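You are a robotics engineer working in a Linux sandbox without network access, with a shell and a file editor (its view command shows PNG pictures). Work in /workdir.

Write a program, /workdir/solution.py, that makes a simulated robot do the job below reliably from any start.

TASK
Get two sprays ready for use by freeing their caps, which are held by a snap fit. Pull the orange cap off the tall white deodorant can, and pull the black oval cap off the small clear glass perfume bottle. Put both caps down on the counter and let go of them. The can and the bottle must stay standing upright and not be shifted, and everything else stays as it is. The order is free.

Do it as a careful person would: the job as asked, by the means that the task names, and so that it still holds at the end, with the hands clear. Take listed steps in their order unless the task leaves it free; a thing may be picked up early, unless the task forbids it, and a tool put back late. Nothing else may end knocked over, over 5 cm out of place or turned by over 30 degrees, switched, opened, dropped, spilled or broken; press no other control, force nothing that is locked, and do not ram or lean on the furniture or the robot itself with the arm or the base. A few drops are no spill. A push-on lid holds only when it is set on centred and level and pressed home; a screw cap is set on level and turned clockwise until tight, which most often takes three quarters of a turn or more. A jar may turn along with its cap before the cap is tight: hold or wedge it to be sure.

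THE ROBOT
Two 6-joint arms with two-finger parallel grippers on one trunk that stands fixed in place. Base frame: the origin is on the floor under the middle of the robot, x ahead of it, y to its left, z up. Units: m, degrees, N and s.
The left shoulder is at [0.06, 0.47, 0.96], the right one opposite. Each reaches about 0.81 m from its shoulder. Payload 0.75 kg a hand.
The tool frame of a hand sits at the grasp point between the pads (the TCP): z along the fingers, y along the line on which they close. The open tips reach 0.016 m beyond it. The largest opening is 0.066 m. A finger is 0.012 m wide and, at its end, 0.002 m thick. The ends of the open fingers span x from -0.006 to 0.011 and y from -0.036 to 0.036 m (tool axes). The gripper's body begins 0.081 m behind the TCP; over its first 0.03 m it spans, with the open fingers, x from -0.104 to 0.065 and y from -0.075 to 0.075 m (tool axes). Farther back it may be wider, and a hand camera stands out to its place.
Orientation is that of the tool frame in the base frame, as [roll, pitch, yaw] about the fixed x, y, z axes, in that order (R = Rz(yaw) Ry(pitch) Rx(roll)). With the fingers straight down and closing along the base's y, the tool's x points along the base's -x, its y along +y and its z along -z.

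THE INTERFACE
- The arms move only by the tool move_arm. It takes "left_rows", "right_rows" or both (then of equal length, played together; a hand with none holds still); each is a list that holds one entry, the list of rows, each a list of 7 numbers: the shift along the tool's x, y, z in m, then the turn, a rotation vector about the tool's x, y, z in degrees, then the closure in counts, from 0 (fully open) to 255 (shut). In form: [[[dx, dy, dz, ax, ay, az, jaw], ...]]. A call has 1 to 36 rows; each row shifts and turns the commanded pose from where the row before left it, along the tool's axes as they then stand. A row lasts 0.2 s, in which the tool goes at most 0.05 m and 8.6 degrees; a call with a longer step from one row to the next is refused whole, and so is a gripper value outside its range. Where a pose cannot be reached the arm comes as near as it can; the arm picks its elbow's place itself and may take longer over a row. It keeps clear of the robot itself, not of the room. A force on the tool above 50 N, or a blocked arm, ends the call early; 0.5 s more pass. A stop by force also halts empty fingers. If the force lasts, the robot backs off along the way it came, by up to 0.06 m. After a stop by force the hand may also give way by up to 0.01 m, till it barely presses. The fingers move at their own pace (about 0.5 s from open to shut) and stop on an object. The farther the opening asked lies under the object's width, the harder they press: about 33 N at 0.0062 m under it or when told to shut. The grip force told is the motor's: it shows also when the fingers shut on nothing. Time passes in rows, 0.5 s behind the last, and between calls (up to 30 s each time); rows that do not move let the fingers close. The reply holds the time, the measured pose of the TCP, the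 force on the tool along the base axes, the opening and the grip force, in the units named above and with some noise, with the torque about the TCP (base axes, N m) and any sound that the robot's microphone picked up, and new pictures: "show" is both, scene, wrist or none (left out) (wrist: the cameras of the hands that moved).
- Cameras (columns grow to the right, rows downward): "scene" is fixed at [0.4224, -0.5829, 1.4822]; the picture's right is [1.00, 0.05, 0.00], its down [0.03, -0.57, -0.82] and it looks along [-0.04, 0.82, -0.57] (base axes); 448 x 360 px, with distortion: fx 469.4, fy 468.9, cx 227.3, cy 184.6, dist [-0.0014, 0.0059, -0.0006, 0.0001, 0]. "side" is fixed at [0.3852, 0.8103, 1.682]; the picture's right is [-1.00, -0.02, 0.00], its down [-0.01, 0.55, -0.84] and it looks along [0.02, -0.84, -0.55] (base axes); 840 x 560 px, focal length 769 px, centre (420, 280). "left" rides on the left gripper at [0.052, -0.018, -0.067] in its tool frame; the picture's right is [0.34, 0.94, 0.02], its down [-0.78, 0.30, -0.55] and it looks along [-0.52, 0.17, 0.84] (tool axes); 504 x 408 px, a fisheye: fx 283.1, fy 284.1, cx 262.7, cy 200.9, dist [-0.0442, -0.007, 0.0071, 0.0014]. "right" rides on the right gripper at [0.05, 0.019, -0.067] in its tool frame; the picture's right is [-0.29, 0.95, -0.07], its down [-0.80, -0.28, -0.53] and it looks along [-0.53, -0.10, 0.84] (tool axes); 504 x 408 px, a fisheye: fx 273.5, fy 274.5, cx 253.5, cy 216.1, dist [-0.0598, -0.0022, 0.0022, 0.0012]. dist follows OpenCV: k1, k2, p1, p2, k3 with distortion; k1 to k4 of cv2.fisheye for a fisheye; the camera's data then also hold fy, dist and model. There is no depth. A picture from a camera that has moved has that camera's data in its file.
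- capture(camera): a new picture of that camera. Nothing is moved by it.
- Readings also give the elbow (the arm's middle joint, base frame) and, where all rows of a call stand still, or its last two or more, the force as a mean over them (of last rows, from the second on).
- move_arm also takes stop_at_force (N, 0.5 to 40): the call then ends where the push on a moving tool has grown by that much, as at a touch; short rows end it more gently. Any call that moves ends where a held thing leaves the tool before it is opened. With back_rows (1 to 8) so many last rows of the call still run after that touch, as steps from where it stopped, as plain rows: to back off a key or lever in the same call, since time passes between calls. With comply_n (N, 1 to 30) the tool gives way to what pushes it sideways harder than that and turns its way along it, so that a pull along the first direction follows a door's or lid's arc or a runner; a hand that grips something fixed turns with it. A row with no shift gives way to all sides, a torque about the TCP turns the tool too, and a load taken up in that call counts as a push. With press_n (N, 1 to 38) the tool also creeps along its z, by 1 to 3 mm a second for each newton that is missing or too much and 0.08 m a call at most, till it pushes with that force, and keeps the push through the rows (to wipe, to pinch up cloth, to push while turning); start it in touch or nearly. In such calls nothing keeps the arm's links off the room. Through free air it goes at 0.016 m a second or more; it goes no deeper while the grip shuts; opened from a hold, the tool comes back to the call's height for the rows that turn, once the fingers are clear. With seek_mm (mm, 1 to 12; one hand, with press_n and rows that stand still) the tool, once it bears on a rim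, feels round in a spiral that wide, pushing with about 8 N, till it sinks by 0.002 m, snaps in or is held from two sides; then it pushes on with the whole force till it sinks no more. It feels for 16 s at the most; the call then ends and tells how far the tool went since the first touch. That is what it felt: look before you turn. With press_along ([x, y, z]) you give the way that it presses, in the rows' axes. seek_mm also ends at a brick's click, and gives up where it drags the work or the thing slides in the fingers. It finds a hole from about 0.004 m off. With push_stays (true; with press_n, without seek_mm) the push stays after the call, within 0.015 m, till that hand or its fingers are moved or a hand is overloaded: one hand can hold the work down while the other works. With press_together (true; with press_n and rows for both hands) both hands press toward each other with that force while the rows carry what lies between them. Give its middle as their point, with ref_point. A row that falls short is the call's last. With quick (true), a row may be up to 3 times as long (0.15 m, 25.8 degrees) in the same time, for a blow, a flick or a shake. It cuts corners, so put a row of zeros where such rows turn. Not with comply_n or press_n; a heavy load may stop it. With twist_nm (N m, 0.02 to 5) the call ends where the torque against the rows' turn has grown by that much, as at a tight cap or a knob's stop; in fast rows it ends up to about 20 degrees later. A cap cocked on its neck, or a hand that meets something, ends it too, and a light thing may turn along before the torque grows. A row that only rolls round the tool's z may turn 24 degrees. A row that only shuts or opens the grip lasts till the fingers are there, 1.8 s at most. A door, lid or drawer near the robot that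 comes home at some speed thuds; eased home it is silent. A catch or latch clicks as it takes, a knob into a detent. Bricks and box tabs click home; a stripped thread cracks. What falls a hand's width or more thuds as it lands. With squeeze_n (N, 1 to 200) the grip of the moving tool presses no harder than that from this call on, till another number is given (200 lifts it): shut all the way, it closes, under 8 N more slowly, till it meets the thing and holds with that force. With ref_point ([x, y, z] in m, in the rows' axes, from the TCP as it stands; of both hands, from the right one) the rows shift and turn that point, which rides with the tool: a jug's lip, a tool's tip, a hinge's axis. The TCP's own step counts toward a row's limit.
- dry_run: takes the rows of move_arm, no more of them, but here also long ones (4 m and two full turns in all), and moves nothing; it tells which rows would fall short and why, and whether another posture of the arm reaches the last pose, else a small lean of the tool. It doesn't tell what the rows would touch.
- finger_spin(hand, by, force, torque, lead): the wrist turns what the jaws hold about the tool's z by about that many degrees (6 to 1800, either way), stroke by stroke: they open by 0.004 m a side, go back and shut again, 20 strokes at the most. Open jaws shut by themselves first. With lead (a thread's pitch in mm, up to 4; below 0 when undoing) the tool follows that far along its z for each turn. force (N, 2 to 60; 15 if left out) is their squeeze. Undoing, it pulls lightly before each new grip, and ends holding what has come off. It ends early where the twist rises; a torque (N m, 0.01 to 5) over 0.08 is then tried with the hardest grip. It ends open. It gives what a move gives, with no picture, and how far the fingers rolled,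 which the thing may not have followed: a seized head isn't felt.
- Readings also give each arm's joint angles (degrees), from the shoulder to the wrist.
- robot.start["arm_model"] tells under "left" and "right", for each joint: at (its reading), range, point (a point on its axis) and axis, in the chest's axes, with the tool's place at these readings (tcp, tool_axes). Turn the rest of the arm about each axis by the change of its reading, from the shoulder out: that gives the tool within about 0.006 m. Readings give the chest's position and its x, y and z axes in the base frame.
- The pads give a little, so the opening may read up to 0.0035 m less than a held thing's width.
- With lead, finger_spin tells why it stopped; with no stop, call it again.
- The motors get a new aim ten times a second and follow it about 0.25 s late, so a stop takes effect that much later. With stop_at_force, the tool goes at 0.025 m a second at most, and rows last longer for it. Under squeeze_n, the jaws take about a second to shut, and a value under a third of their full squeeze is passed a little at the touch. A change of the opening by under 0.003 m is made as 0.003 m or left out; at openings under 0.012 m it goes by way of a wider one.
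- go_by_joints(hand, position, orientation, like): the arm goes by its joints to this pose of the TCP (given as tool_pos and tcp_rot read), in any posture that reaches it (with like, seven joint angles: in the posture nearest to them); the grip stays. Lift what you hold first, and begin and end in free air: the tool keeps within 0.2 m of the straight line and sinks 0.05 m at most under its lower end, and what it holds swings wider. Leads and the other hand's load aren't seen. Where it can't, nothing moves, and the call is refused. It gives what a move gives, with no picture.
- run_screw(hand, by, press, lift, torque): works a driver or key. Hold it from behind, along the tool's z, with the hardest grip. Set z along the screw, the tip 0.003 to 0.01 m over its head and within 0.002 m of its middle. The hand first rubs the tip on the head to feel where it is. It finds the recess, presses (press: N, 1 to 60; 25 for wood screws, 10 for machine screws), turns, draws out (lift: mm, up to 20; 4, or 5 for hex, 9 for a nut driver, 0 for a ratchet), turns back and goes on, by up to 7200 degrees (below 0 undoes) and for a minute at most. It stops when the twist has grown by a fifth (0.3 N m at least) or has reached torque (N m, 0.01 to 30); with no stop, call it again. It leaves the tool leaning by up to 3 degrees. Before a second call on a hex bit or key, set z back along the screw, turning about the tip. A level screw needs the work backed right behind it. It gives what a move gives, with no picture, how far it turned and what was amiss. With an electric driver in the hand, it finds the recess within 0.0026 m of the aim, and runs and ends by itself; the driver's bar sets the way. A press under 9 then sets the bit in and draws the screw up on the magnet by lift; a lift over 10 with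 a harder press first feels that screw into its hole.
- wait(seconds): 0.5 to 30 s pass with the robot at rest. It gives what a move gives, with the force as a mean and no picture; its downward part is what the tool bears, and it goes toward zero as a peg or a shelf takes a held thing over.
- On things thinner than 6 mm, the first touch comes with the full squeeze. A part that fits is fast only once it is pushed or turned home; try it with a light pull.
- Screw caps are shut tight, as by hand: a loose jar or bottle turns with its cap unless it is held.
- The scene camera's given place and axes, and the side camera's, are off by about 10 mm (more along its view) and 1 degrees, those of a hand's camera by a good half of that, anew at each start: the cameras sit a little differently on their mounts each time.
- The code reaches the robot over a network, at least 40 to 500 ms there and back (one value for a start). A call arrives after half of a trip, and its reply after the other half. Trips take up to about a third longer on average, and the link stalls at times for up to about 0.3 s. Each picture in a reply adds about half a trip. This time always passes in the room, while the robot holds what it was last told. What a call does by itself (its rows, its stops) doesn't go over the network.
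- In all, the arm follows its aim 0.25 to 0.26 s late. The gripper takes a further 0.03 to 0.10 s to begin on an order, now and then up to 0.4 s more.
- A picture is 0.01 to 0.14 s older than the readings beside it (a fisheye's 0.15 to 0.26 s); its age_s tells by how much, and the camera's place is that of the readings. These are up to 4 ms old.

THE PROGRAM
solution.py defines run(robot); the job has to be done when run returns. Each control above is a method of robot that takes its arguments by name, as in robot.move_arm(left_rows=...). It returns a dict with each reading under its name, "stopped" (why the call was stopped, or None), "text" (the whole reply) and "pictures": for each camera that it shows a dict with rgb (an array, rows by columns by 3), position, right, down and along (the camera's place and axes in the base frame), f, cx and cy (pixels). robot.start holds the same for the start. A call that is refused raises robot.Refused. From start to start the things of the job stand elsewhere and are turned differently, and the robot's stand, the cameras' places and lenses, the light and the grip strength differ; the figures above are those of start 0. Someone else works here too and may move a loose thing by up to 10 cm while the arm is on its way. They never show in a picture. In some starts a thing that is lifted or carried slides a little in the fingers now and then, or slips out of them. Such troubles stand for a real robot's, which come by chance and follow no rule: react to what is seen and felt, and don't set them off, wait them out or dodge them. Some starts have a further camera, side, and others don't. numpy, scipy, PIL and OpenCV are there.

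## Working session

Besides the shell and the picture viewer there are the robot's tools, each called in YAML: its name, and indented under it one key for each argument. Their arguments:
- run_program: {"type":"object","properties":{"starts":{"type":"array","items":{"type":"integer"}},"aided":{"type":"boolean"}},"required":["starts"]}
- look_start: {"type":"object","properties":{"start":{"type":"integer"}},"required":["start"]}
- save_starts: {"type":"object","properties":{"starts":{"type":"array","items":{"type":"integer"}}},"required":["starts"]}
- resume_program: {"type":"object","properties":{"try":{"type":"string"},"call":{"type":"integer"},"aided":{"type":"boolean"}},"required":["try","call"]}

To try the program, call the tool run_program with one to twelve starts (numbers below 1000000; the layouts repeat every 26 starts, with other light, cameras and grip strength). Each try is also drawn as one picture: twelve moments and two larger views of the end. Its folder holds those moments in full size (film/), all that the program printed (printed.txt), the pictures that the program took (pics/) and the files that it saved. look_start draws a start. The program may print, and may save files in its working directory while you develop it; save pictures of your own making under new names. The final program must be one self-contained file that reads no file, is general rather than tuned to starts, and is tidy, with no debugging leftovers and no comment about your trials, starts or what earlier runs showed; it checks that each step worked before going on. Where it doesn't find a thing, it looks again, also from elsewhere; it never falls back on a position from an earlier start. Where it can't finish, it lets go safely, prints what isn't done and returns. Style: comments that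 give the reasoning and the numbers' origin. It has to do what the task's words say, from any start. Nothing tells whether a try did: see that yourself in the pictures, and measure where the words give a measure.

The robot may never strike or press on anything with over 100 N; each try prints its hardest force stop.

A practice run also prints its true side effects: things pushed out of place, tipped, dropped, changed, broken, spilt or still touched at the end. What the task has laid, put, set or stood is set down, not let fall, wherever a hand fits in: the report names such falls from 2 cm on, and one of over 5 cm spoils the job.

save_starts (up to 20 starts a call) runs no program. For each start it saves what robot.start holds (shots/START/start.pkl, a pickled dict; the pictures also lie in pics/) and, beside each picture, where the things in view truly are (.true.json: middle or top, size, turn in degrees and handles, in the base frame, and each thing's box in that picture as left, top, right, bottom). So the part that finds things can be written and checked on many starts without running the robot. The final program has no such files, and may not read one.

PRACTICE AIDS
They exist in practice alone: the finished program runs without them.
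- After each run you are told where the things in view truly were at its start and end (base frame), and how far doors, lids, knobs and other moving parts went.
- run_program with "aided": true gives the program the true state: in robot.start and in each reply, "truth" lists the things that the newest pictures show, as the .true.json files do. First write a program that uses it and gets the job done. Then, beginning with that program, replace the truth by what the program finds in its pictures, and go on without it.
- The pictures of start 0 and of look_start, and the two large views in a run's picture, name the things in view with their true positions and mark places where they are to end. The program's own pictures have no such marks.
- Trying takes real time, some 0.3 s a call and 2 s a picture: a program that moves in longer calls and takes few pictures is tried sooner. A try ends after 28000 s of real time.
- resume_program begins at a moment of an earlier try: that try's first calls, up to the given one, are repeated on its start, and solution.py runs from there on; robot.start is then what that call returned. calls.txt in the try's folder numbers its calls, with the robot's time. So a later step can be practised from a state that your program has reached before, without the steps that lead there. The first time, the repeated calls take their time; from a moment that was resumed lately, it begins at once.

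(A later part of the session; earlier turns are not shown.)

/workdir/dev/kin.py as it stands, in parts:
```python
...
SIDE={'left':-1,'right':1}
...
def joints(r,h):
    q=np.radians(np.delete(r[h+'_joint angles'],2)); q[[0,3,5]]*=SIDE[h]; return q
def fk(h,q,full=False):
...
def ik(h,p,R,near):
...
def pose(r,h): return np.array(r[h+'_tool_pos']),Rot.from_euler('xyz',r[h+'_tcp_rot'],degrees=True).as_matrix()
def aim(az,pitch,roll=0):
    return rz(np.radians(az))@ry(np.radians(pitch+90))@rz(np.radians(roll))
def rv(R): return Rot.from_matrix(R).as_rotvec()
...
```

View /workdir/m.png

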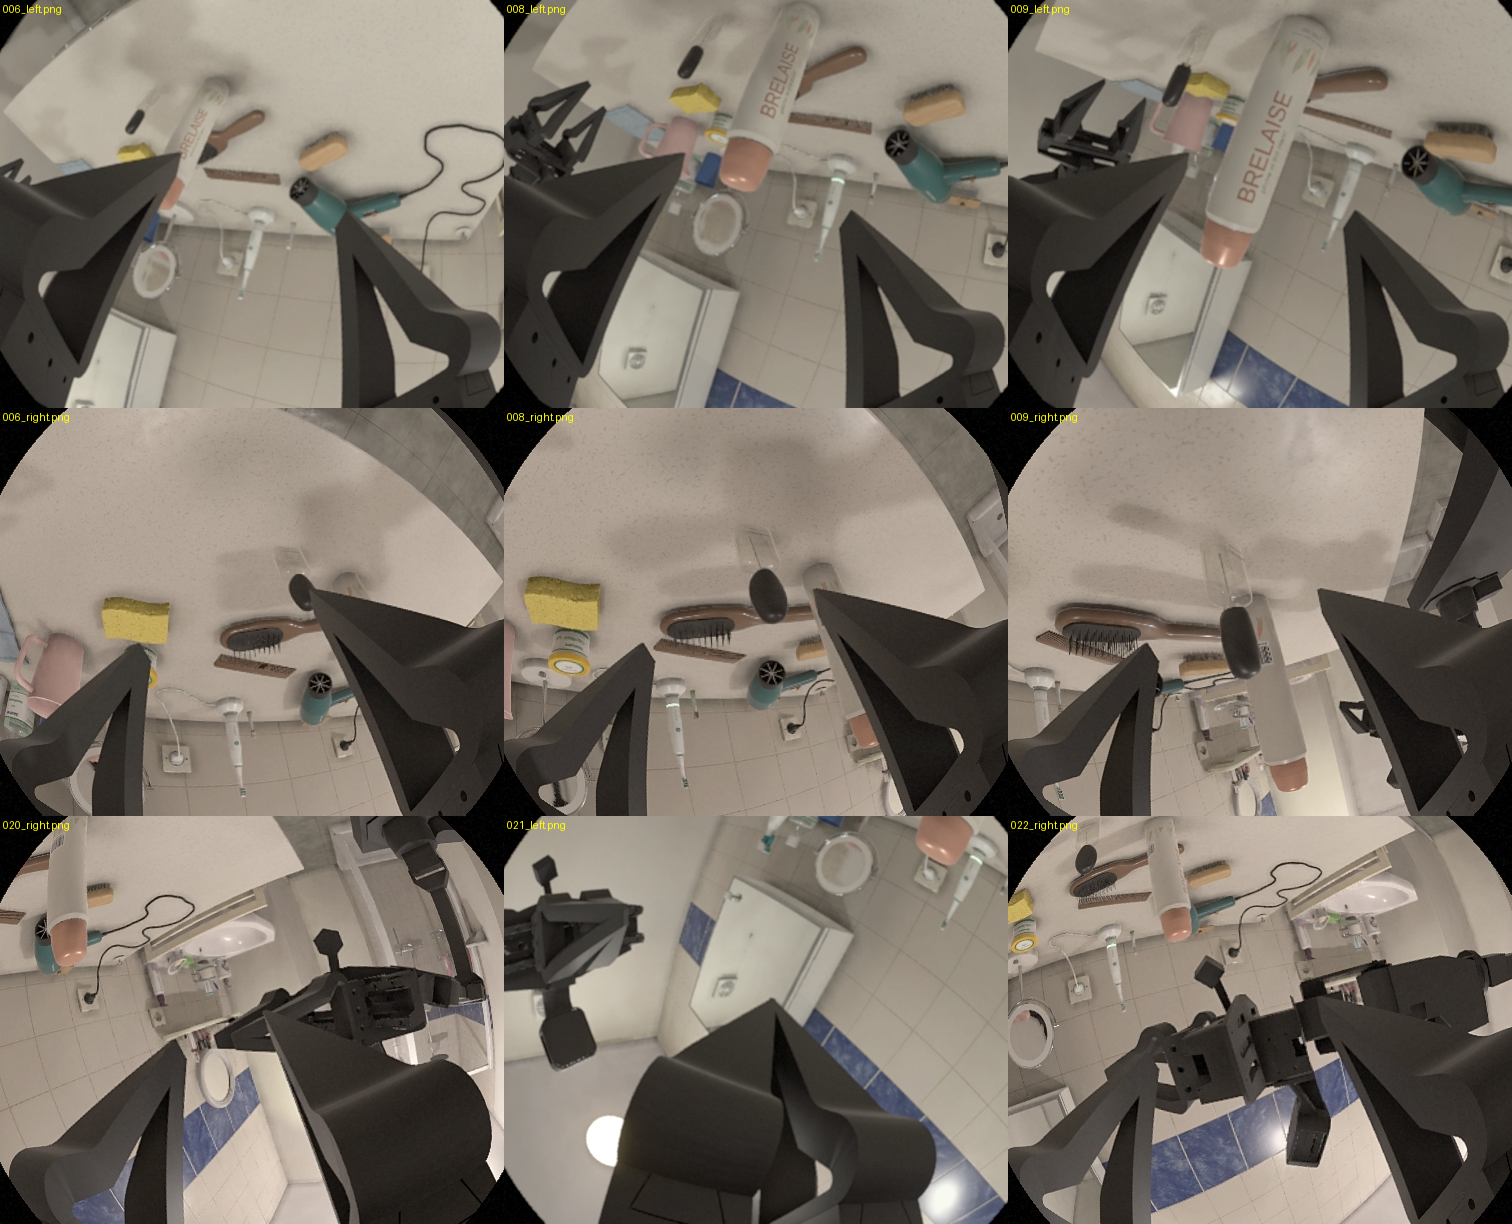

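```bash
cd /workdir/dev; cat > exp_common.py <<'E'
np.set_printoptions(precision=2,suppress=True,linewidth=200)
A=np.array
class X:
    def __init__(s,robot):
        s.robot=robot; s.r=robot.start; s.LOG=[]
        s.cmd={h:pose(s.r,h) for h in SIDE}; s.qc={h:ik(h,*s.cmd[h],joints(s.r,h)) for h in SIDE}
        s.jaw={h:0 for h in SIDE}
        s.LOG.append(('start',dict(s.qc),s.r))
    def goq(s,tag,Q,show='none',n=None,still=2,**kw):
        n=n or max(1,int(max(np.abs(Q[h]-s.qc[h]).max() for h in Q)/np.radians(4))+1)
        n=min(n,36-still)
        for h in Q:
            rows=[]
            for k in range(1,n+1):
                p,R=fk(h,s.qc[h]+(Q[h]-s.qc[h])*k/n); P,Rq=s.cmd[h]
                rows.append([*map(float,Rq.T@(p-P)),*map(float,np.degrees(rv(Rq.T@R))),s.jaw[h]]); s.cmd[h]=(p,R)
            s.qc[h]=Q[h].copy()
            kw[h+'_rows']=[rows+[[0,0,0,0,0,0,s.jaw[h]]]*still]
        s.r=s.robot.move_arm(show=show,**kw); s.LOG.append((tag,dict(s.qc),s.r))
        if s.r['stopped']: print(tag,s.r['stopped'])
        return s.r
    def go(s,tag,T,**kw):
        return s.goq(tag,{h:ik(h,*T[h],s.qc[h]) for h in T},**kw)
    def save(s): pickle.dump(s.LOG,open('log.pkl','wb'))
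E
cat kin.py exp_common.py > ../solution.py; cat >> ../solution.py <<'E'
def run(robot):
    x=X(robot)
    z0=[t for t in robot.start['truth'] if t['name']=='deodorant can'][0]['foot_top_z'][0]
    x.go('a',{'left':(A([0.42,0.25,1.16]),aim(-40,50)),'right':(A([0.42,-0.25,1.16]),aim(40,50))})
    for i in range(4): x.goq('still',dict(x.qc))
    for j in range(6):
        for d in [2,-.5,-.5,-.5,-.5,-.5,-.5,0,.5,.5,.5,.5,.5,.5,0,-2]:
            e=np.zeros(6); e[j]=np.radians(d)
            x.goq(f'j{j}',{h:x.qc[h]+e for h in SIDE})
    x.go('b',{'left':(A([0.42,0.3,z0+.06]),aim(-25,90)),'right':(A([0.42,-0.33,z0+.06]),aim(21,90))})
    x.jaw={h:255 for h in SIDE}
    for z in [.04,.03,.02,.015,.01,.005,0,-.005,-.01,-.015,-.02,-.025,-.03,-.02,-.01,0,.01,.02,.03,.04,.06]:
        r=x.go('press',{'left':(A([0.42,0.3,z0+z]),aim(-25,90)),'right':(A([0.42,-0.33,z0+z]),aim(21,90))})
        print(z,*[(round(r[h+'_tool_pos'][2]-z0,4),r[h+'_tool_pos'][:2],r[h+'_mean force']) for h in SIDE])
        if r['stopped']: break
    x.save()
E
```

```text
(no output)
```

run_program:
  starts: [0]
  aided: true

```text
start 0: the program crashed; ended at 146 s after 112 calls; force stops 1, the hardest at 62 N; side effects: none; picture: runs/004_start0/film.png
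truly, at the start (base frame, m): deodorant can middle [0.528, -0.005, 0.957], turned -147.0 degrees; small perfume bottle middle [0.504, -0.12, 0.894], turned -80.0 degrees; deodorant cap middle [0.528, -0.005, 1.06], turned -147.0 degrees; black perfume cap middle [0.504, -0.12, 0.941], turned -80.0 degrees
truly, at the end (base frame, m): deodorant can middle [0.528, -0.005, 0.957], turned -147.0 degrees; small perfume bottle middle [0.504, -0.12, 0.894], turned -80.0 degrees; black perfume cap middle [0.504, -0.12, 0.941], turned -80.0 degrees; yellow sponge middle [0.653, -0.295, 0.876]; top vanity drawer middle [0.639, 0.265, 0.746], slid to 0.0 (shut 0.0, open 0.575); nail brush middle [0.676, 0.136, 0.88], turned -58.0 degrees; clay mask jar middle [0.753, -0.289, 0.887], turned -91.0 degrees; lid middle [0.753, -0.289, 0.911], turned -91.0 degrees; hairbrush middle [0.636, -0.051, 0.883], turned -67.0 degrees; second vanity drawer middle [0.639, 0.265, 0.611], slid to 0.0 (shut 0.0, open 0.575); rinsing jug middle [0.746, -0.447, 0.928], turned -146.0 degrees; deodorant cap middle [0.528, -0.005, 1.06], turned -147.0 degrees; hair dryer cord middle [0.801, 0.4, 0.876]; left vanity cupboard door middle [0.382, -0.182, 0.493], turned to 0.0 degrees (shut 0.0, open 108.0); comb middle [0.763, -0.062, 0.865], turned -101.0 degrees; dryer switch middle [0.847, 0.22, 0.906], slid to -0.0 (shut 0.0, open 0.016)
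truly, parts that move: top vanity drawer slides from 0 (shut) to 575 (open) mm: 0 at the start, 0 to 0 on the way, 0 at the end; second vanity drawer slides from 0 (shut) to 575 (open) mm: 0 at the start, 0 to 0 on the way, 0 at the end; dryer switch slides from 0 (shut) to 16 (open) mm: -0 at the start, -0 to -0 on the way, -0 at the end; left vanity cupboard door turns from 0 (shut) to 108 (open) degrees: 0 at the start, 0 to 0 on the way, 0 at the end
0.04 (0.0444, [0.4204, 0.298], [2.8, -1.46, 6.47]) (0.0448, [0.421, -0.329], [4.07, 0.98, 6.2])
0.03 (0.0357, [0.4198, 0.2982], [2.81, -2.16, 6.65]) (0.0338, [0.4211, -0.3286], [3.8, 1.01, 6.2])
0.02 (0.0262, [0.4195, 0.2986], [3.33, -1.43, 6.93]) (0.0253, [0.4206, -0.329], [3.95, 0.72, 6.36])
0.015 (0.0204, [0.4201, 0.2984], [3.34, -2.0, 6.64]) (0.0204, [0.4209, -0.3288], [4.2, 0.85, 6.49])
0.01 (0.0161, [0.42, 0.2984], [3.06, -1.5, 7.08]) (0.0159, [0.4211, -0.329], [4.23, 0.5, 10.4])
0.005 (0.0159, [0.4205, 0.2985], [4.29, -1.39, 21.12]) (0.0156, [0.4216, -0.329], [3.75, 0.38, 22.02])
0 (0.0158, [0.4207, 0.2985], [0.72, -0.12, 27.92]) (0.0156, [0.4218, -0.329], [-0.74, -1.57, 30.77])
-0.005 (0.0157, [0.421, 0.2986], [-2.5, 2.0, 36.75]) (0.0155, [0.4221, -0.329], [-2.52, -1.9, 37.38])
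-0.01 (0.0156, [0.4213, 0.2987], [-4.95, 3.3, 44.97]) (0.0151, [0.4225, -0.3293], [-4.94, -2.67, 44.92])
press stopped in row 2 (right hand): the force on the tool passed its limit at 62 N (the readings are from after the stop); the commanded pose is now the measured one
Traceback (most recent call last):
  File "solution.py", line 76, in run
    print(z,*[(round(r[h+'_tool_pos'][2]-z0,4),r[h+'_tool_pos'][:2],r[h+'_mean force']) for h in SIDE])
                                                                    ~^^^^^^^^^^^^^^^^^
KeyError: 'left_mean force'
```

```bash
cd /workdir/dev; python3 -c "
from kin import *
import glob
np.set_printoptions(precision=2,suppress=True,linewidth=200)
L=pickle.load(open(sorted(glob.glob('../runs/*/log.pkl'))[-1],'rb'))
for h in SIDE:
  for tag,qc,r in L[:6]: print(tag,np.degrees(joints(r,h)-qc[h]))
  for j in range(6):
    print(h,j,np.array([np.degrees(joints(r,h)-qc[h])[j] for tag,qc,r in L if tag==f'j{j}']))
for tag,qc,r in L:
  if tag=='press': print(np.degrees(joints(r,'left')-qc['left']),np.degrees(joints(r,'right')-qc['right']))
"
```

```text
Traceback (most recent call last):
  File "<string>", line 7, in <module>
    for tag,qc,r in L[:6]: print(tag,np.degrees(joints(r,h)-qc[h]))
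                                                ~~~~~~~~~~~^~~~~~
ValueError: setting an array element with a sequence. The requested array has an inhomogeneous shape after 2 dimensions. The detected shape was (2, 3) + inhomogeneous part.
```

```bash
cd /workdir; sed -i 's/,0,-.005,-.01,-.015,-.02,-.025,-.03,-.02,-.01,0,.01,.02,/,0,.005,.01,.015,.02,.025,/' solution.py; sed -i 's/^    x.save()/    x.save()/' solution.py; tail -8 solution.py | cut -c1-120
```

```text
            x.goq(f'j{j}',{h:x.qc[h]+e for h in SIDE})
    x.go('b',{'left':(A([0.42,0.3,z0+.06]),aim(-25,90)),'right':(A([0.42,-0.33,z0+.06]),aim(21,90))})
    x.jaw={h:255 for h in SIDE}
    for z in [.04,.03,.02,.015,.01,.005,0,.005,.01,.015,.02,.025,.03,.04,.06]:
        r=x.go('press',{'left':(A([0.42,0.3,z0+z]),aim(-25,90)),'right':(A([0.42,-0.33,z0+z]),aim(21,90))})
        print(z,*[(round(r[h+'_tool_pos'][2]-z0,4),r[h+'_tool_pos'][:2],r[h+'_mean force']) for h in SIDE])
        if r['stopped']: break
    x.save()
```

run_program:
  starts: [0,4]
  aided: true

```text
start 0: the program ran to its end; ended at 152 s after 117 calls; force stops 0; side effects: none; picture: runs/005_start0/film.png
truly, at the start (base frame, m): deodorant can middle [0.528, -0.005, 0.957], turned -147.0 degrees; small perfume bottle middle [0.504, -0.12, 0.894], turned -80.0 degrees; deodorant cap middle [0.528, -0.005, 1.06], turned -147.0 degrees; black perfume cap middle [0.504, -0.12, 0.941], turned -80.0 degrees
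truly, at the end (base frame, m): deodorant can middle [0.528, -0.005, 0.957], turned -147.0 degrees; small perfume bottle middle [0.504, -0.12, 0.894], turned -80.0 degrees; black perfume cap middle [0.504, -0.12, 0.941], turned -80.0 degrees; yellow sponge middle [0.653, -0.295, 0.876]; top vanity drawer middle [0.639, 0.265, 0.746], slid to 0.0 (shut 0.0, open 0.575); nail brush middle [0.676, 0.136, 0.88], turned -58.0 degrees; lid middle [0.753, -0.289, 0.911], turned -91.0 degrees; clay mask jar middle [0.753, -0.289, 0.887], turned -91.0 degrees; hairbrush middle [0.636, -0.051, 0.883], turned -67.0 degrees; rinsing jug middle [0.746, -0.447, 0.928], turned -146.0 degrees; deodorant cap middle [0.528, -0.005, 1.06], turned -147.0 degrees; second vanity drawer middle [0.639, 0.265, 0.611], slid to 0.0 (shut 0.0, open 0.575); hair dryer cord middle [0.801, 0.4, 0.876]; dryer switch middle [0.847, 0.22, 0.906], slid to -0.0 (shut 0.0, open 0.016); comb middle [0.763, -0.062, 0.865], turned -101.0 degrees; left vanity cupboard door middle [0.382, -0.182, 0.493], turned to 0.0 degrees (shut 0.0, open 108.0)
truly, parts that move: top vanity drawer slides from 0 (shut) to 575 (open) mm: 0 at the start, 0 to 0 on the way, 0 at the end; second vanity drawer slides from 0 (shut) to 575 (open) mm: 0 at the start, 0 to 0 on the way, 0 at the end; dryer switch slides from 0 (shut) to 16 (open) mm: -0 at the start, -0 to -0 on the way, -0 at the end; left vanity cupboard door turns from 0 (shut) to 108 (open) degrees: 0 at the start, 0 to 0 on the way, 0 at the end
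0.04 (0.0444, [0.4204, 0.298], [2.8, -1.46, 6.47]) (0.0448, [0.421, -0.329], [4.07, 0.98, 6.2])
0.03 (0.0357, [0.4198, 0.2982], [2.81, -2.16, 6.65]) (0.0338, [0.4211, -0.3286], [3.8, 1.01, 6.2])
0.02 (0.0262, [0.4195, 0.2986], [3.33, -1.43, 6.93]) (0.0253, [0.4206, -0.329], [3.95, 0.72, 6.36])
0.015 (0.0204, [0.4201, 0.2984], [3.34, -2.0, 6.64]) (0.0204, [0.4209, -0.3288], [4.2, 0.85, 6.49])
0.01 (0.0161, [0.42, 0.2984], [3.06, -1.5, 7.08]) (0.0159, [0.4211, -0.329], [4.23, 0.5, 10.4])
0.005 (0.0159, [0.4205, 0.2985], [4.29, -1.39, 21.12]) (0.0156, [0.4216, -0.329], [3.75, 0.38, 22.02])
0 (0.0158, [0.4207, 0.2985], [0.72, -0.12, 27.92]) (0.0156, [0.4218, -0.329], [-0.74, -1.57, 30.77])
0.005 (0.0158, [0.4205, 0.2985], [-4.56, 1.78, 19.03]) (0.0158, [0.4216, -0.3289], [-1.73, -1.39, 21.5])
0.01 (0.0161, [0.42, 0.2985], [-4.91, 2.29, 9.03]) (0.016, [0.4209, -0.3291], [-2.78, -2.0, 9.44])
0.015 (0.016, [0.4175, 0.2995], [-6.55, 3.03, -0.38]) (0.0163, [0.4178, -0.3301], [-8.82, -4.03, -0.37])
0.02 (0.0164, [0.4153, 0.3006], [-10.11, 4.49, -4.2]) (0.0164, [0.4158, -0.3307], [-9.56, -4.5, -4.36])
0.025 (0.0182, [0.4147, 0.301], [-7.09, 2.99, -6.0]) (0.0179, [0.4151, -0.331], [-6.82, -3.41, -6.18])
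0.03 (0.0199, [0.4145, 0.3011], [-4.51, 1.7, -8.21]) (0.0205, [0.4156, -0.3307], [-4.62, -2.08, -8.08])
0.04 (0.0271, [0.4144, 0.301], [-1.52, 0.89, -9.76]) (0.0279, [0.4146, -0.3309], [-2.46, -0.91, -9.25])
0.06 (0.0475, [0.4158, 0.3003], [-1.37, 0.47, -9.54]) (0.0471, [0.4146, -0.3309], [-2.02, -0.88, -9.28])

start 4: the program ran to its end; ended at 152 s after 117 calls; force stops 0; side effects: none; picture: runs/005_start4/film.png
truly, at the start (base frame, m): deodorant can middle [0.396, 0.1, 0.95], turned 1.0 degrees; small perfume bottle middle [0.467, -0.119, 0.887], turned -77.0 degrees; deodorant cap middle [0.396, 0.1, 1.052], turned 1.0 degrees; black perfume cap middle [0.467, -0.119, 0.934], turned -77.0 degrees; hairbrush middle [0.646, -0.067, 0.875], turned -93.0 degrees
truly, at the end (base frame, m): deodorant can middle [0.396, 0.1, 0.95], turned 1.0 degrees; small perfume bottle middle [0.467, -0.119, 0.887], turned -77.0 degrees; black perfume cap middle [0.467, -0.119, 0.934], turned -77.0 degrees; yellow sponge middle [0.653, -0.288, 0.869]; nail brush middle [0.632, 0.189, 0.872], turned -132.0 degrees; deodorant cap middle [0.396, 0.1, 1.052], turned 1.0 degrees; top vanity drawer middle [0.65, 0.272, 0.739], slid to 0.0 (shut 0.0, open 0.575); hairbrush middle [0.646, -0.067, 0.875], turned -93.0 degrees; lid middle [0.753, -0.283, 0.904], turned -93.0 degrees; clay mask jar middle [0.753, -0.283, 0.88], turned -93.0 degrees; rinsing jug middle [0.743, -0.442, 0.92], turned -148.0 degrees; second vanity drawer middle [0.65, 0.272, 0.603], slid to 0.0 (shut 0.0, open 0.575); hair dryer cord middle [0.816, 0.403, 0.869]; comb middle [0.785, -0.103, 0.857], turned -88.0 degrees; left vanity cupboard door middle [0.385, -0.169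, 0.486], turned to 0.0 degrees (shut 0.0, open 108.0)
truly, parts that move: top vanity drawer slides from 0 (shut) to 575 (open) mm: 0 at the start, 0 to 0 on the way, 0 at the end; second vanity drawer slides from 0 (shut) to 575 (open) mm: 0 at the start, 0 to 0 on the way, 0 at the end; left vanity cupboard door turns from 0 (shut) to 108 (open) degrees: 0 at the start, 0 to 0 on the way, 0 at the end
0.04 (0.0458, [0.4196, 0.2989], [2.77, -2.3, 6.28]) (0.0458, [0.4198, -0.3291], [1.83, 1.03, 5.83])
0.03 (0.036, [0.4198, 0.2987], [2.7, -2.27, 6.4]) (0.0358, [0.4197, -0.3292], [1.46, 1.2, 6.15])
0.02 (0.0256, [0.4192, 0.2989], [2.54, -1.61, 6.01]) (0.0258, [0.4204, -0.3289], [1.95, 0.86, 6.4])
0.015 (0.0207, [0.4198, 0.299], [2.91, -2.02, 6.01]) (0.0211, [0.4207, -0.3287], [1.79, 0.07, 6.22])
0.01 (0.0168, [0.4206, 0.2986], [3.17, -0.53, 8.85]) (0.0171, [0.4207, -0.3286], [1.99, 0.08, 7.62])
0.005 (0.0164, [0.4211, 0.2986], [1.39, -0.65, 21.44]) (0.0168, [0.4212, -0.3287], [1.92, -0.23, 20.92])
0 (0.0162, [0.4212, 0.2988], [-1.04, 0.29, 28.96]) (0.0164, [0.4216, -0.3289], [-0.92, -1.89, 30.63])
0.005 (0.0164, [0.421, 0.2987], [-3.25, 2.0, 18.9]) (0.0165, [0.4214, -0.3289], [-7.01, -2.54, 20.58])
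0.01 (0.0165, [0.4206, 0.2986], [-6.0, 2.58, 11.06]) (0.0169, [0.421, -0.3288], [-7.01, -2.36, 9.03])
0.015 (0.0169, [0.4189, 0.2993], [-11.85, 5.06, -0.42]) (0.017, [0.4182, -0.3297], [-10.23, -4.11, 0.11])
0.02 (0.0175, [0.4168, 0.3003], [-10.33, 4.08, -2.57]) (0.0176, [0.4163, -0.3302], [-8.41, -3.4, -3.23])
0.025 (0.0192, [0.4159, 0.3004], [-6.82, 3.63, -4.92]) (0.019, [0.4152, -0.3309], [-5.4, -2.1, -5.33])
0.03 (0.0207, [0.4148, 0.3011], [-4.4, 1.69, -7.42]) (0.0206, [0.415, -0.3308], [-2.15, -1.0, -7.25])
0.04 (0.0276, [0.4151, 0.3011], [-1.64, 0.03, -9.7]) (0.0284, [0.4144, -0.331], [0.56, 0.11, -9.25])
0.06 (0.0472, [0.4156, 0.3007], [-1.35, 0.03, -9.13]) (0.0481, [0.4143, -0.3309], [0.84, -0.1, -9.33])
```

```bash
cd /workdir/dev; python3 -c "
from kin import *
import glob
np.set_printoptions(precision=2,suppress=True,linewidth=200)
for f in sorted(glob.glob('../runs/*/log.pkl'))[-2:]:
 L=pickle.load(open(f,'rb'))
 for h in SIDE:
  for tag,qc,r in L[1:6:4]: print(tag,np.degrees(joints(r,h)-qc[h]))
  for j in range(6):
    print(h,j,np.array([np.degrees(joints(r,h)-qc[h])[j] for tag,qc,r in L if tag==f'j{j}']))
for tag,qc,r in L:
  if tag=='press': print(np.degrees(joints(r,'left')-qc['left']),np.degrees(joints(r,'right')-qc['right']))
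"
```

```text
a [ 0.52  0.96 -0.32 -0.62  0.7   0.46]
still [ 0.52  0.96 -0.32 -0.62  0.7   0.46]
left 0 [0.62 1.02 0.82 1.02 1.22 0.82 0.72 0.72 0.72 0.82 0.72 0.82 0.62 0.42 0.42 0.72]
left 1 [-0.94 -0.44  0.06  0.56  0.76  0.66  0.86  0.86  0.36 -0.14 -0.64 -0.84 -0.84 -0.94 -0.94  0.86]
left 2 [-0.22  0.38  0.68  0.78  0.58  0.88  1.28  1.28  0.78  0.28  0.08  0.08  0.28 -0.02 -0.02  0.98]
left 3 [-1.32 -0.92 -0.62 -0.82 -1.02 -0.52 -0.82 -0.82 -1.32 -1.42 -1.32 -1.02 -1.52 -1.22 -1.22 -0.92]
left 4 [ 0.2  0.4  0.2  0.7  0.4  0.1  0.2  0.2 -0.3 -0.6 -0.5  0.1 -0.4 -0.1 -0.1  0.6]
left 5 [0.76 0.86 0.76 0.86 0.96 1.06 1.16 1.16 0.66 0.66 0.86 0.36 0.46 0.26 0.26 1.26]
a [-0.52  0.86 -0.22  0.82  0.4  -0.26]
still [-0.52  0.86 -0.22  0.82  0.4  -0.26]
right 0 [-0.82 -0.42 -0.52 -0.52 -0.52 -0.42 -0.52 -0.52 -0.62 -0.32 -0.52 -0.52 -0.62 -0.82 -0.82 -0.52]
right 1 [-0.54 -0.04  0.46  0.96  0.86  1.16  0.96  0.96  0.46 -0.04 -0.54 -0.64 -0.64 -0.64 -0.64  0.96]
right 2 [-0.32  0.18  0.58  0.58  0.68  0.78  0.68  0.68  0.18 -0.22  0.18 -0.12  0.18  0.18  0.18  0.98]
right 3 [0.92 0.92 0.92 1.22 1.32 1.02 1.32 1.32 0.72 0.62 0.72 0.52 0.42 0.42 0.42 1.22]
right 4 [ 0.2  0.5  0.5  0.7  0.4  0.5  0.4  0.4  0.2 -0.2  0.1 -0.  -0.5 -0.3 -0.3  0.5]
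right 5 [-0.76 -0.66 -0.76 -0.26 -0.46 -0.36 -0.36 -0.36 -0.86 -0.96 -0.86 -1.06 -1.26 -0.46 -0.46 -0.16]
a [ 0.42  0.66  0.28 -0.62  0.4   0.26]
still [ 0.42  0.66  0.28 -0.62  0.4   0.26]
left 0 [0.62 0.72 0.62 0.72 0.72 0.82 0.72 0.72 0.32 0.62 0.52 0.62 0.52 0.62 0.62 0.72]
left 1 [-0.54 -0.04  0.46  0.96  0.86  0.96  1.06  1.06  0.56  0.06 -0.44 -0.84 -0.84 -0.74 -0.74  1.06]
left 2 [-0.12  0.38  0.48  0.38  0.78  0.58  0.48  0.48 -0.02 -0.02 -0.02  0.18 -0.12  0.08  0.08  0.58]
left 3 [-1.42 -0.62 -1.02 -0.52 -0.92 -0.52 -0.82 -0.82 -1.32 -1.22 -1.42 -0.92 -1.42 -1.32 -1.32 -0.32]
left 4 [-0.   0.1  0.6  0.5  0.8  0.4  0.6  0.6  0.1 -0.2  0.1 -0.2 -0.  -0.3 -0.3  0.7]
left 5 [0.56 0.76 0.86 1.06 1.06 0.86 0.86 0.86 0.36 0.36 0.46 0.76 0.76 0.96 0.96 1.16]
a [-0.12  1.06 -0.22  0.22  0.5  -0.16]
still [-0.12  1.06 -0.22  0.22  0.5  -0.16]
right 0 [-0.42 -0.32 -0.22 -0.12 -0.22 -0.32 -0.22 -0.22 -0.42 -0.32 -0.42 -0.32 -0.52 -0.22 -0.22 -0.42]
right 1 [-0.64 -0.14  0.36  0.86  1.16  1.06  0.96  0.96  0.46 -0.04 -0.54 -0.84 -0.94 -0.94 -0.94  0.96]
right 2 [-0.32  0.18  0.48  0.58  0.68  0.38  0.78  0.78  0.28 -0.12  0.08  0.08 -0.12 -0.32 -0.32  0.48]
right 3 [ 0.32  0.92  0.32  0.92  0.92  1.12  0.72  0.72  0.12  0.22  0.22  0.22 -0.08  0.32  0.32  0.62]
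right 4 [-0.1  0.5  0.8  0.6  0.2  0.5  0.9  0.9  0.4  0.4  0.2  0.1 -0.  -0.  -0.   0.8]
right 5 [-0.76 -0.26 -0.06 -0.06 -0.16 -0.26 -0.26 -0.26 -0.36 -0.46 -0.66 -0.86 -0.46 -0.56 -0.56 -0.26]
[ 0.08 -0.77 -0.18 -0.6   0.56  0.58] [-0.15 -0.82 -0.09  0.7   0.31 -0.65]
[ 0.08 -0.78 -0.2  -0.6   0.57  0.58] [-0.15 -0.85 -0.01  0.7   0.26 -0.85]
[ 0.08 -0.73 -0.04 -0.6   0.48  0.58] [-0.15 -0.74 -0.16  0.7   0.3  -0.85]
[ 0.08 -0.63 -0.2  -0.6   0.62  0.58] [-0.15 -0.85 -0.11  0.7   0.36 -0.85]
[ 0.08 -0.73 -0.43 -0.6   0.76  0.58] [-0.15 -0.87 -0.25  0.7   0.52 -0.85]
[ 0.18 -1.35 -0.45 -0.6   1.    0.58] [-0.15 -1.51 -0.37  0.7   0.88 -0.85]
[ 0.18 -2.08 -0.46 -0.7   1.34  0.68] [-0.15 -2.16 -0.48  0.7   1.33 -0.85]
[ 0.18 -1.55 -0.15 -0.8   0.5   0.68] [-0.15 -1.61 -0.17  0.7   0.58 -0.85]
[ 0.18 -1.03  0.17 -0.8  -0.14  0.78] [-0.15 -1.07  0.15  0.8  -0.08 -0.85]
[ 0.18 -0.53  0.4  -0.8  -0.28  0.78] [-0.15 -0.55  0.49  0.8  -0.04 -0.85]
[ 0.18 -0.03  0.56 -0.8  -0.12  0.78] [-0.15 -0.04  0.64  0.8  -0.1  -0.85]
[ 0.18  0.45  0.62 -0.8  -0.17  0.78] [-0.15  0.46  0.71  0.8  -0.07 -0.85]
[ 0.18  0.92  0.7  -0.8  -0.13  0.78] [-0.15  0.95  0.69  0.8  -0.14 -0.85]
[ 0.18  1.33  0.72 -0.8  -0.14  0.78] [-0.25  1.18  0.81  0.8  -0.19 -0.85]
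[ 0.18  1.38  0.62 -0.8  -0.2   0.78] [-0.25  1.1   0.92  0.8  -0.31 -0.85]
```

```bash
cd /workdir/dev; python3 -c "
from kin import *
import glob
np.set_printoptions(precision=2,suppress=True,linewidth=200)
for f in sorted(glob.glob('../runs/*/log.pkl'))[-1:]:
 L=pickle.load(open(f,'rb'))
 for h in ['right']:
  for tag,qc,r in L:
    if tag in('press','j1'):
      q=joints(r,h); J=fk(h,q,True)[2]; t=J.T@np.r_[r[h+'_mean force'],r[h+'_wrist_torque']]
      print(tag,np.degrees(q-qc[h])[[1,2,4]],t[[1,2,4]],r[h+'_wrist_torque'])
"
```

```text
j1 [-0.64 -0.02  0.5 ] [-0.32  1.31  0.81] [0.22, -0.25, -0.04]
j1 [-0.14 -0.02  0.5 ] [0.85 2.54 1.2 ] [0.09, -0.31, -0.03]
j1 [ 0.36 -0.02  0.6 ] [1.95 3.34 1.36] [-0.01, -0.3, -0.07]
j1 [ 0.86 -0.02  0.6 ] [2.27 2.19 0.34] [0.26, -0.28, -0.04]
j1 [ 1.16 -0.02  0.5 ] [ 2.03 -0.1  -0.96] [0.08, -0.03, 0.04]
j1 [ 1.06 -0.02  0.4 ] [ 1.24 -1.68 -1.82] [0.17, -0.13, 0.0]
j1 [ 0.96 -0.02  0.4 ] [ 1.28 -1.8  -1.67] [-0.04, 0.16, 0.01]
j1 [ 0.96 -0.02  0.4 ] [ 0.71 -2.69 -2.06] [-0.05, 0.16, 0.03]
j1 [0.46 0.18 0.1 ] [ 0.31 -1.72 -1.58] [0.23, -0.24, -0.05]
j1 [-0.04  0.18  0.1 ] [-0.28 -1.37 -1.11] [0.1, -0.36, -0.06]
j1 [-0.54  0.18 -0.  ] [-1.66 -2.03 -0.98] [0.2, -0.26, -0.01]
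j1 [-0.84  0.18  0.2 ] [-0.71  0.67  0.55] [0.07, -0.31, -0.1]
j1 [-0.94  0.18  0.2 ] [-1.02 -0.01  0.5 ] [-0.01, 0.12, 0.05]
j1 [-0.94  0.18  0.2 ] [-1.42 -0.55  0.25] [0.02, 0.1, 0.06]
j1 [-0.94  0.18  0.2 ] [-1.42 -0.36  0.39] [0.0, 0.12, 0.01]
j1 [0.96 0.28 0.4 ] [ 2.42  0.61 -0.38] [-0.08, 0.25, 0.11]
press [-0.82 -0.09  0.31] [-2.02 -1.9  -0.07] [-0.12, 0.34, 0.01]
press [-0.85 -0.01  0.26] [-2.16 -1.9  -0.03] [-0.16, 0.3, 0.0]
press [-0.74 -0.16  0.3 ] [-2.34 -2.1  -0.13] [-0.12, 0.28, 0.01]
press [-0.85 -0.11  0.36] [-2.19 -1.84  0.01] [-0.14, 0.33, 0.01]
press [-0.87 -0.25  0.52] [-2.74 -2.24 -0.01] [-0.07, 0.38, -0.06]
press [-1.51 -0.37  0.88] [-7.59 -5.27  0.26] [-0.23, 0.64, -0.05]
press [-2.16 -0.48  1.33] [-10.93  -6.44   0.99] [-0.3, 0.77, -0.07]
press [-1.61 -0.17  0.58] [-7.39 -2.61  1.33] [-0.07, -0.1, 0.05]
press [-1.07  0.15 -0.08] [-3.08  0.16  1.21] [0.03, -0.24, -0.01]
press [-0.55  0.49 -0.04] [0.56 3.61 1.83] [0.12, -0.35, -0.02]
press [-0.04  0.64 -0.1 ] [1.68 3.75 1.46] [0.09, -0.34, -0.02]
press [ 0.46  0.71 -0.07] [2.2  3.08 0.8 ] [0.13, -0.31, -0.02]
press [ 0.95  0.69 -0.14] [2.61 2.3  0.09] [0.14, -0.32, -0.01]
press [ 1.18  0.81 -0.19] [ 3.12  1.76 -0.53] [0.17, -0.32, -0.02]
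press [ 1.1   0.92 -0.31] [ 3.21  1.87 -0.51] [0.17, -0.26, -0.01]
```

```bash
cd /workdir/dev; cat >> exp_common.py <<'E'
    def sync(s,h,p,R):
        s.r=s.robot.go_by_joints(hand=h,position=[float(v) for v in p],orientation=[float(v) for v in Rot.from_matrix(R).as_euler('xyz',degrees=True)])
        s.cmd[h]=(p,R); s.qc[h]=ik(h,p,R,joints(s.r,h)); s.LOG.append(('sync',dict(s.qc),s.r))
        print('sync',h,s.r['clock'],s.r['stopped'],np.degrees(joints(s.r,h)-s.qc[h]))
    def settle(s,tag,T,it=3,show='none'):
        Q={h:ik(h,*T[h],s.qc[h]) for h in T}
        E={h:np.radians([[-.1,-.85,-.25,-.35,-.25,-.3],[.1,1.0,.65,.35,.6,.3]]) for h in T}
        for i in range(it):
            C={};D={}
            for h in T:
                e=Q[h]-joints(s.r,h); D[h]=(e<0).astype(int),np.abs(e)>np.radians([.12,.2,.2,.5,.4,.5])
                C[h]=np.where(D[h][1],Q[h]-E[h][D[h][0],range(6)],s.qc[h])
            s.goq(tag,C,show=show if i==it-1 else 'none')
            for h in T:
                d=joints(s.r,h)-s.qc[h]
                for j in range(6):
                    if D[h][1][j]: E[h][D[h][0][j],j]+=0.7*(d[j]-E[h][D[h][0][j],j])
                p,R=pose(s.r,h); print(tag,h,'err',(p-T[h][0])*1e3,np.degrees(rv(R@T[h][1].T)),'dq',np.degrees(d))
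def tr(r,*names):
    T={t['name']:t for t in r['truth']}
    return [(T[n]['centre'],T[n].get('yaw'),T[n].get('tilt')) if n in T else None for n in names]
KP=np.array([43,265,227,10.4,37,10.4])
E
cat kin.py exp_common.py > ../solution.py; cat >> ../solution.py <<'E'
def job(x,body,cap,H,Rh,zh,P,Rp,zp,spot,Rs):
    T={t['name']:t for t in x.robot.start['truth']}
    c=A(T[body]['centre']); c[2]=T[body]['foot_top_z'][0]
    G={H:(c+[0,0,zh],Rh),P:(c+[0,0,zp],Rp)}
    x.go('up',{h:(A([*(G[h][0]-.09*G[h][1][:,2])[:2],1.13]),G[h][1]) for h in G},show='wrist')
    x.settle('pre',{h:(G[h][0]-.06*G[h][1][:,2],G[h][1]) for h in G},it=2,show='wrist')
    x.settle('in',G,show='both')
    for h in (H,P):
        x.jaw[h]=255; r=x.goq('close',{h:x.qc[h]},show='both'); print('close',h,r[h+'_opening'],r[h+'_grip_force'],tr(r,body,cap))
    q0={h:joints(x.r,h) for h in G}; p0={h:pose(x.r,h)[0] for h in G}
    mid=np.radians([0,.1,.2,0,.2,0])
    for F in range(4,44,4):
        r=x.goq('pull',{h:q0[h]-mid+fk(h,q0[h],True)[2].T@A([0,0,F*(1 if h==P else -1),0,0,0])/KP for h in G},n=2,show='both')
        print(F,*[(h,(pose(r,h)[0]-p0[h])*1e3,r[h+'_force'],r[h+'_opening']) for h in G],tr(r,body,cap),[l for l in r['text'].split('\n') if 'sound' in l or 'hear' in l])
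        if r['stopped'] or (pose(r,P)[0]-p0[P])[2]-(pose(r,H)[0]-p0[H])[2]>.025: break
    x.goq('relax',{H:q0[H]-mid},n=3)
    x.jaw[H]=0; r=x.goq('open',{H:x.qc[H]},show='both'); print('open',tr(r,body,cap))
    x.go('back',{H:(G[H][0]-.08*Rh[:,2],Rh),P:(G[P][0]+[0,0,.06]-.06*Rp[:,2],Rp)})
    x.go('back',{H:(A([*(G[H][0]-.12*Rh[:,2])[:2],1.15]),Rh),P:(A([*spot,1.13]),Rs)},show='wrist')
    for z in [.06,.04,.03,.025,.02,.015,.01]:
        r=x.go('down',{P:(A([*spot,c[2]+z]),Rs)},show='wrist'); print(z,r[P+'_tool_pos'][2]-c[2],r[P+'_force'],r[P+'_opening'],tr(r,cap))
    x.jaw[P]=0; r=x.goq('open',{P:x.qc[P]},show='both'); print('open',tr(r,body,cap))
    x.go('back',{P:(A([*spot,1.15]),Rs)})
def run(robot):
    x=X(robot)
    try:
        x.sync('left',A([.3,.25,1.16]),aim(-30,70)); x.sync('right',A([.3,-.25,1.16]),aim(30,70))
        job(x,'deodorant can','deodorant cap','left',aim(-45,5),.10,'right',aim(45,40),.194,[.42,-.36],aim(17,50))
        job(x,'small perfume bottle','black perfume cap','right',aim(100,45),.028,'left',aim(-33,15),.078,[.42,.25],aim(-30,70))
    finally: x.save()
E
```

```text
(no output)
```

run_program:
  starts: [0]
  aided: true

```text
start 0: the program crashed; ended at 102 s after 38 calls; force stops 2, the hardest at 50 N; side effects: deodorant tipped; deodorant was pushed out of place; perfume small is still touched; picture: runs/006_start0/film.png
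truly, at the start (base frame, m): deodorant can middle [0.528, -0.005, 0.957], turned -147.0 degrees; small perfume bottle middle [0.504, -0.12, 0.894], turned -80.0 degrees; deodorant cap middle [0.528, -0.005, 1.06], turned -147.0 degrees; black perfume cap middle [0.504, -0.12, 0.941], turned -80.0 degrees
truly, at the end (base frame, m): deodorant can middle [0.338, -0.426, 0.885], turned -65.0 degrees; small perfume bottle middle [0.501, -0.125, 0.894], turned -80.0 degrees; black perfume cap middle [0.501, -0.125, 0.941], turned -80.0 degrees; hairbrush middle [0.636, -0.051, 0.883], turned -67.0 degrees; yellow sponge middle [0.653, -0.295, 0.876]; deodorant cap middle [0.431, -0.383, 0.885], turned -65.0 degrees; comb middle [0.763, -0.062, 0.865], turned -101.0 degrees; clay mask jar middle [0.753, -0.289, 0.887], turned -91.0 degrees; lid middle [0.753, -0.289, 0.911], turned -91.0 degrees; nail brush middle [0.676, 0.136, 0.88], turned -58.0 degrees; rinsing jug middle [0.746, -0.447, 0.928], turned -146.0 degrees; left vanity cupboard door middle [0.382, -0.182, 0.493], turned to 0.0 degrees (shut 0.0, open 108.0); toothbrush button middle [0.914, -0.073, 0.973], slid to -0.0 (shut 0.0, open 0.002); toothbrush charger middle [0.928, -0.073, 0.878], turned -91.0 degrees; electric toothbrush middle [0.928, -0.073, 0.957], turned -91.0 degrees; charger cord middle [0.929, -0.2, 0.89]
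truly, parts that move: dryer switch slides from 0 (shut) to 16 (open) mm: -0 at the start, -0 to -0 on the way, -0 at the end; toothbrush button slides from 0 (shut) to 2 (open) mm: -0 at the start, -0 to -0 on the way, -0 at the end; left vanity cupboard door turns from 0 (shut) to 108 (open) degrees: 0 at the start, 0 to 0 on the way, 0 at the end; right vanity cupboard door turns from 0 (shut) to 108 (open) degrees: 0 at the start, 0 to 0 on the way, 0 at the end; make-up mirror head turns from 0 (shut) to 45 (open) degrees: 0 at the start, 0 to 0 on the way, 0 at the end; mirror light button slides from 0 (shut) to 3 (open) mm: -0 at the start, -0 to -0 on the way, -0 at the end
-17.87 -20.02 -48.43] [-5.97  5.87  0.41] dq [-0.47  3.34  3.4  -4.69  1.23  1.93]
pre left err [ 6.91  4.34 86.77] [-7.62 -8.35  0.75] dq [   0.34   -6.1    -0.71 -170.9   -64.16  173.14]
pre right err [-16.97  -9.22 -33.83] [-3.43  4.66 -0.17] dq [-0.23  3.78  4.4  -5.32  0.87  2.57]
pre left err [-244.99  -47.96  154.37] [-46.01  -6.44 -82.56] dq [   0.64   -5.58   -1.04 -177.09 -151.39  184.53]
in stopped in row 36 (right hand): the force on the tool passed its limit at 50 N (the readings are from after the stop) (hand on the other arm); the commanded pose is now the measured one
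in right err [-10.7 -36.6  -7.6] [-3.56  4.38 -1.35] dq [-2.94 -3.27  5.45 -3.32  3.04  2.27]
in left err [ 10.8   6.4 106.5] [-9.47 -9.27  1.59] dq [   0.5    -6.48   -0.83 -167.29  -54.85  168.77]
in right err [ -4.  -11.6  -1.3] [-0.92  0.64 -0.63] dq [-2.92 -4.06  6.71 -3.    2.15  1.56]
in left err [-183.   -45.7  207.3] [-49.79 -30.47 -60.02] dq [   0.6    -6.13   -3.03 -178.34 -130.97  184.5 ]
in right err [-3.3 -6.5 -0.3] [-0.53  0.13 -0.49] dq [-3.01 -4.83  8.   -3.11  1.75  1.46]
in left err [-316.    37.   168.3] [ -54.96  -14.05 -113.94] dq [   0.95   -6.26   -4.67 -191.54 -233.52  202.48]
close right 0.0218 32.6 [([0.501, -0.125, 0.894], -80.0, 0), ([0.501, -0.125, 0.941], -80.0, 0)]
close left 0.0 25.9 [([0.501, -0.125, 0.894], -80.0, 0), ([0.501, -0.125, 0.941], -80.0, 0)]
Traceback (most recent call last):
  File "solution.py", line 113, in run
    job(x,'small perfume bottle','black perfume cap','right',aim(100,45),.028,'left',aim(-33,15),.078,[.42,.25],aim(-30,70))
    ~~~^^^^^^^^^^^^^^^^^^^^^^^^^^^^^^^^^^^^^^^^^^^^^^^^^^^^^^^^^^^^^^^^^^^^^^^^^^^^^^^^^^^^^^^^^^^^^^^^^^^^^^^^^^^^^^^^^^^^^
  File "solution.py", line 97, in job
    r=x.goq('pull',{h:q0[h]-mid+fk(h,q0[h],True)[2].T@A([0,0,F*(1 if h==P else -1),0,0,0])/KP for h in G},n=2,show='both')
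  File "solution.py", line 57, in goq
    s.r=s.robot.move_arm(show=show,**kw); s.LOG.append((tag,dict(s.qc),s.r))
        ~~~~~~~~~~~~~~~~^^^^^^^^^^^^^^^^
Refused: row 1 steps farther than a row can; nothing moved
```

```bash
cd /workdir/runs/006_start0; sed 's/array//g' printed.txt | cut -c1-260 | head -31
```

```text
sync left 1.9 None [-0.32  1.66 -0.36 -0.05  0.39 -0.53]
sync right 3.3 None [ 0.12  1.46 -0.26  0.35  0.39  0.13]
pre left err [ -1.04  -0.16 -10.93] [ 0.93  0.62 -0.41] dq [ 0.15  0.02 -0.08  0.34  0.67  0.12]
pre right err [  2.3    1.4  -13.57] [-1.06  1.06  0.1 ] dq [-0.04  0.46  0.36  0.3   1.08 -0.41]
pre left err [ -0.24   0.74 -10.43] [0.23 1.   0.02] dq [ 0.05  1.87  0.02  0.34  0.47 -0.28]
pre right err [  3.     2.3  -12.07] [-0.64  0.64  0.1 ] dq [-0.24  2.31 -0.54  0.3   0.81 -0.41]
in left err [ -0.8  -0.8 -15.2] [ 0.99  1.13 -0.1 ] dq [ 0.05  0.4   0.57  0.34  0.09 -0.4 ]
in right err [  0.6   0.4 -15.7] [-0.96  0.59 -0.  ] dq [-0.06 -0.05  1.75 -0.3  -0.2   0.09]
in left err [ -0.3  -1.2 -15.1] [ 1.19  1.22 -0.1 ] dq [ 0.05  2.25  0.37  0.44  0.49 -0.4 ]
in right err [ 0.5  0.8 -7.9] [-0.75  0.66  0.02] dq [-0.06  1.8   1.02 -0.1   0.35  0.09]
in left err [ -0.6  -1.1 -10.6] [ 0.59  0.69 -0.2 ] dq [ 0.05  2.82 -0.43  0.54  0.74 -0.5 ]
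in right err [ -0.8   0.  -15.6] [-1.13  1.13  0.  ] dq [-0.06  2.36  0.45 -0.1   0.14  0.09]
close left 0.0436 32.5 [([0.52, -0.011, 0.957], -149.0, 0), ([0.52, -0.01, 1.06], -149.0, 0)]
close right 0.0419 33.0 [([0.52, -0.011, 0.958], -149.0, 0), ([0.521, -0.011, 1.06], -149.0, 0)]
4 ('left', ([1.1, 1. , 0. ]), [-8.7, 8.5, 10.5], 0.0436) ('right', ([ 1. ,  0.8, -0.2]), [5.0, 5.3, 5.2], 0.0419) [([0.521, -0.01, 0.958], -149.0, 0), ([0.522, -0.01, 1.06], -149.0, 0)] []
8 ('left', ([1.8, 2. , 0.2]), [-1.3, 4.2, 12.4], 0.0436) ('right', ([ 1.6,  1.7, -0.1]), [0.2, -0.8, -0.2], 0.0419) [([0.522, -0.009, 0.958], -149.0, 0), ([0.522, -0.01, 1.06], -149.0, 0)] []
12 ('left', ([2.7, 2.7, 0.1]), [4.0, -0.5, 17.2], 0.0436) ('right', ([ 1.8,  3.1, -0.2]), [-6.3, -5.5, -6.4], 0.0419) [([0.522, -0.008, 0.957], -149.0, 0), ([0.522, -0.008, 1.06], -149.0, 0)] []
16 ('left', ([3.6, 4.3, 0.4]), [3.5, -1.1, 21.4], 0.0436) ('right', ([ 2.8,  4.3, -0.1]), [-15.2, -16.5, -16.0], 0.0419) [([0.523, -0.007, 0.957], -149.0, 0), ([0.524, -0.007, 1.06], -149.0, 0)] []
20 ('left', ([4.3, 5.4, 0.3]), [10.4, -5.9, 25.8], 0.0436) ('right', ([ 3.6,  5.3, -0.2]), [-18.9, -19.8, -21.0], 0.0419) [([0.524, -0.006, 0.958], -149.0, 0), ([0.524, -0.006, 1.06], -149.0, 0)] []
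pull stopped in row 3 (right hand): the force on the tool passed its limit at 50 N (the readings are from after the stop); the commanded pose is now the measured one
24 ('left', ([4.2, 5.3, 0.1]), [1.0, -0.1, -0.2], 0.0436) ('right', ([ 4.1,  5.7, -0.1]), [-4.1, -5.1, -0.4], 0.0419) [([0.524, -0.005, 0.958], -149.0, 1), ([0.525, -0.005, 1.06], -149.0, 1)] []
open [([0.524, -0.006, 0.968], -149.0, 1), ([0.525, -0.005, 1.071], -149.0, 1)]
0.06 0.050900000000000056 [1.2, 1.6, 11.4] 0.0416 [([0.418, -0.373, 0.922], 153.0, 70)]
0.04 0.03159999999999996 [3.2, 2.3, 11.9] 0.0416 [([0.419, -0.373, 0.898], 128.0, 83)]
0.03 0.022700000000000053 [2.3, 2.1, 12.7] 0.0413 [([0.42, -0.375, 0.886], 109.0, 90)]
0.025 0.02290000000000003 [1.7, 3.0, 19.4] 0.0413 [([0.422, -0.375, 0.886], 109.0, 90)]
0.02 0.02290000000000003 [-0.4, 4.3, 23.3] 0.0413 [([0.424, -0.374, 0.886], 109.0, 90)]
0.015 0.02290000000000003 [-0.4, 5.4, 28.2] 0.0413 [([0.426, -0.375, 0.886], 109.0, 90)]
0.01 0.022700000000000053 [-3.0, 6.5, 31.3] 0.0413 [([0.428, -0.375, 0.886], 109.0, 90)]
open [([0.338, -0.428, 0.885], -70.0, 90), ([0.434, -0.393, 0.885], -70.0, 90)]
pre right err [-17.87 -20.02 -48.43] [-5.97  5.87  0.41] dq [-0.47  3.34  3.4  -4.69  1.23  1.93]
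```

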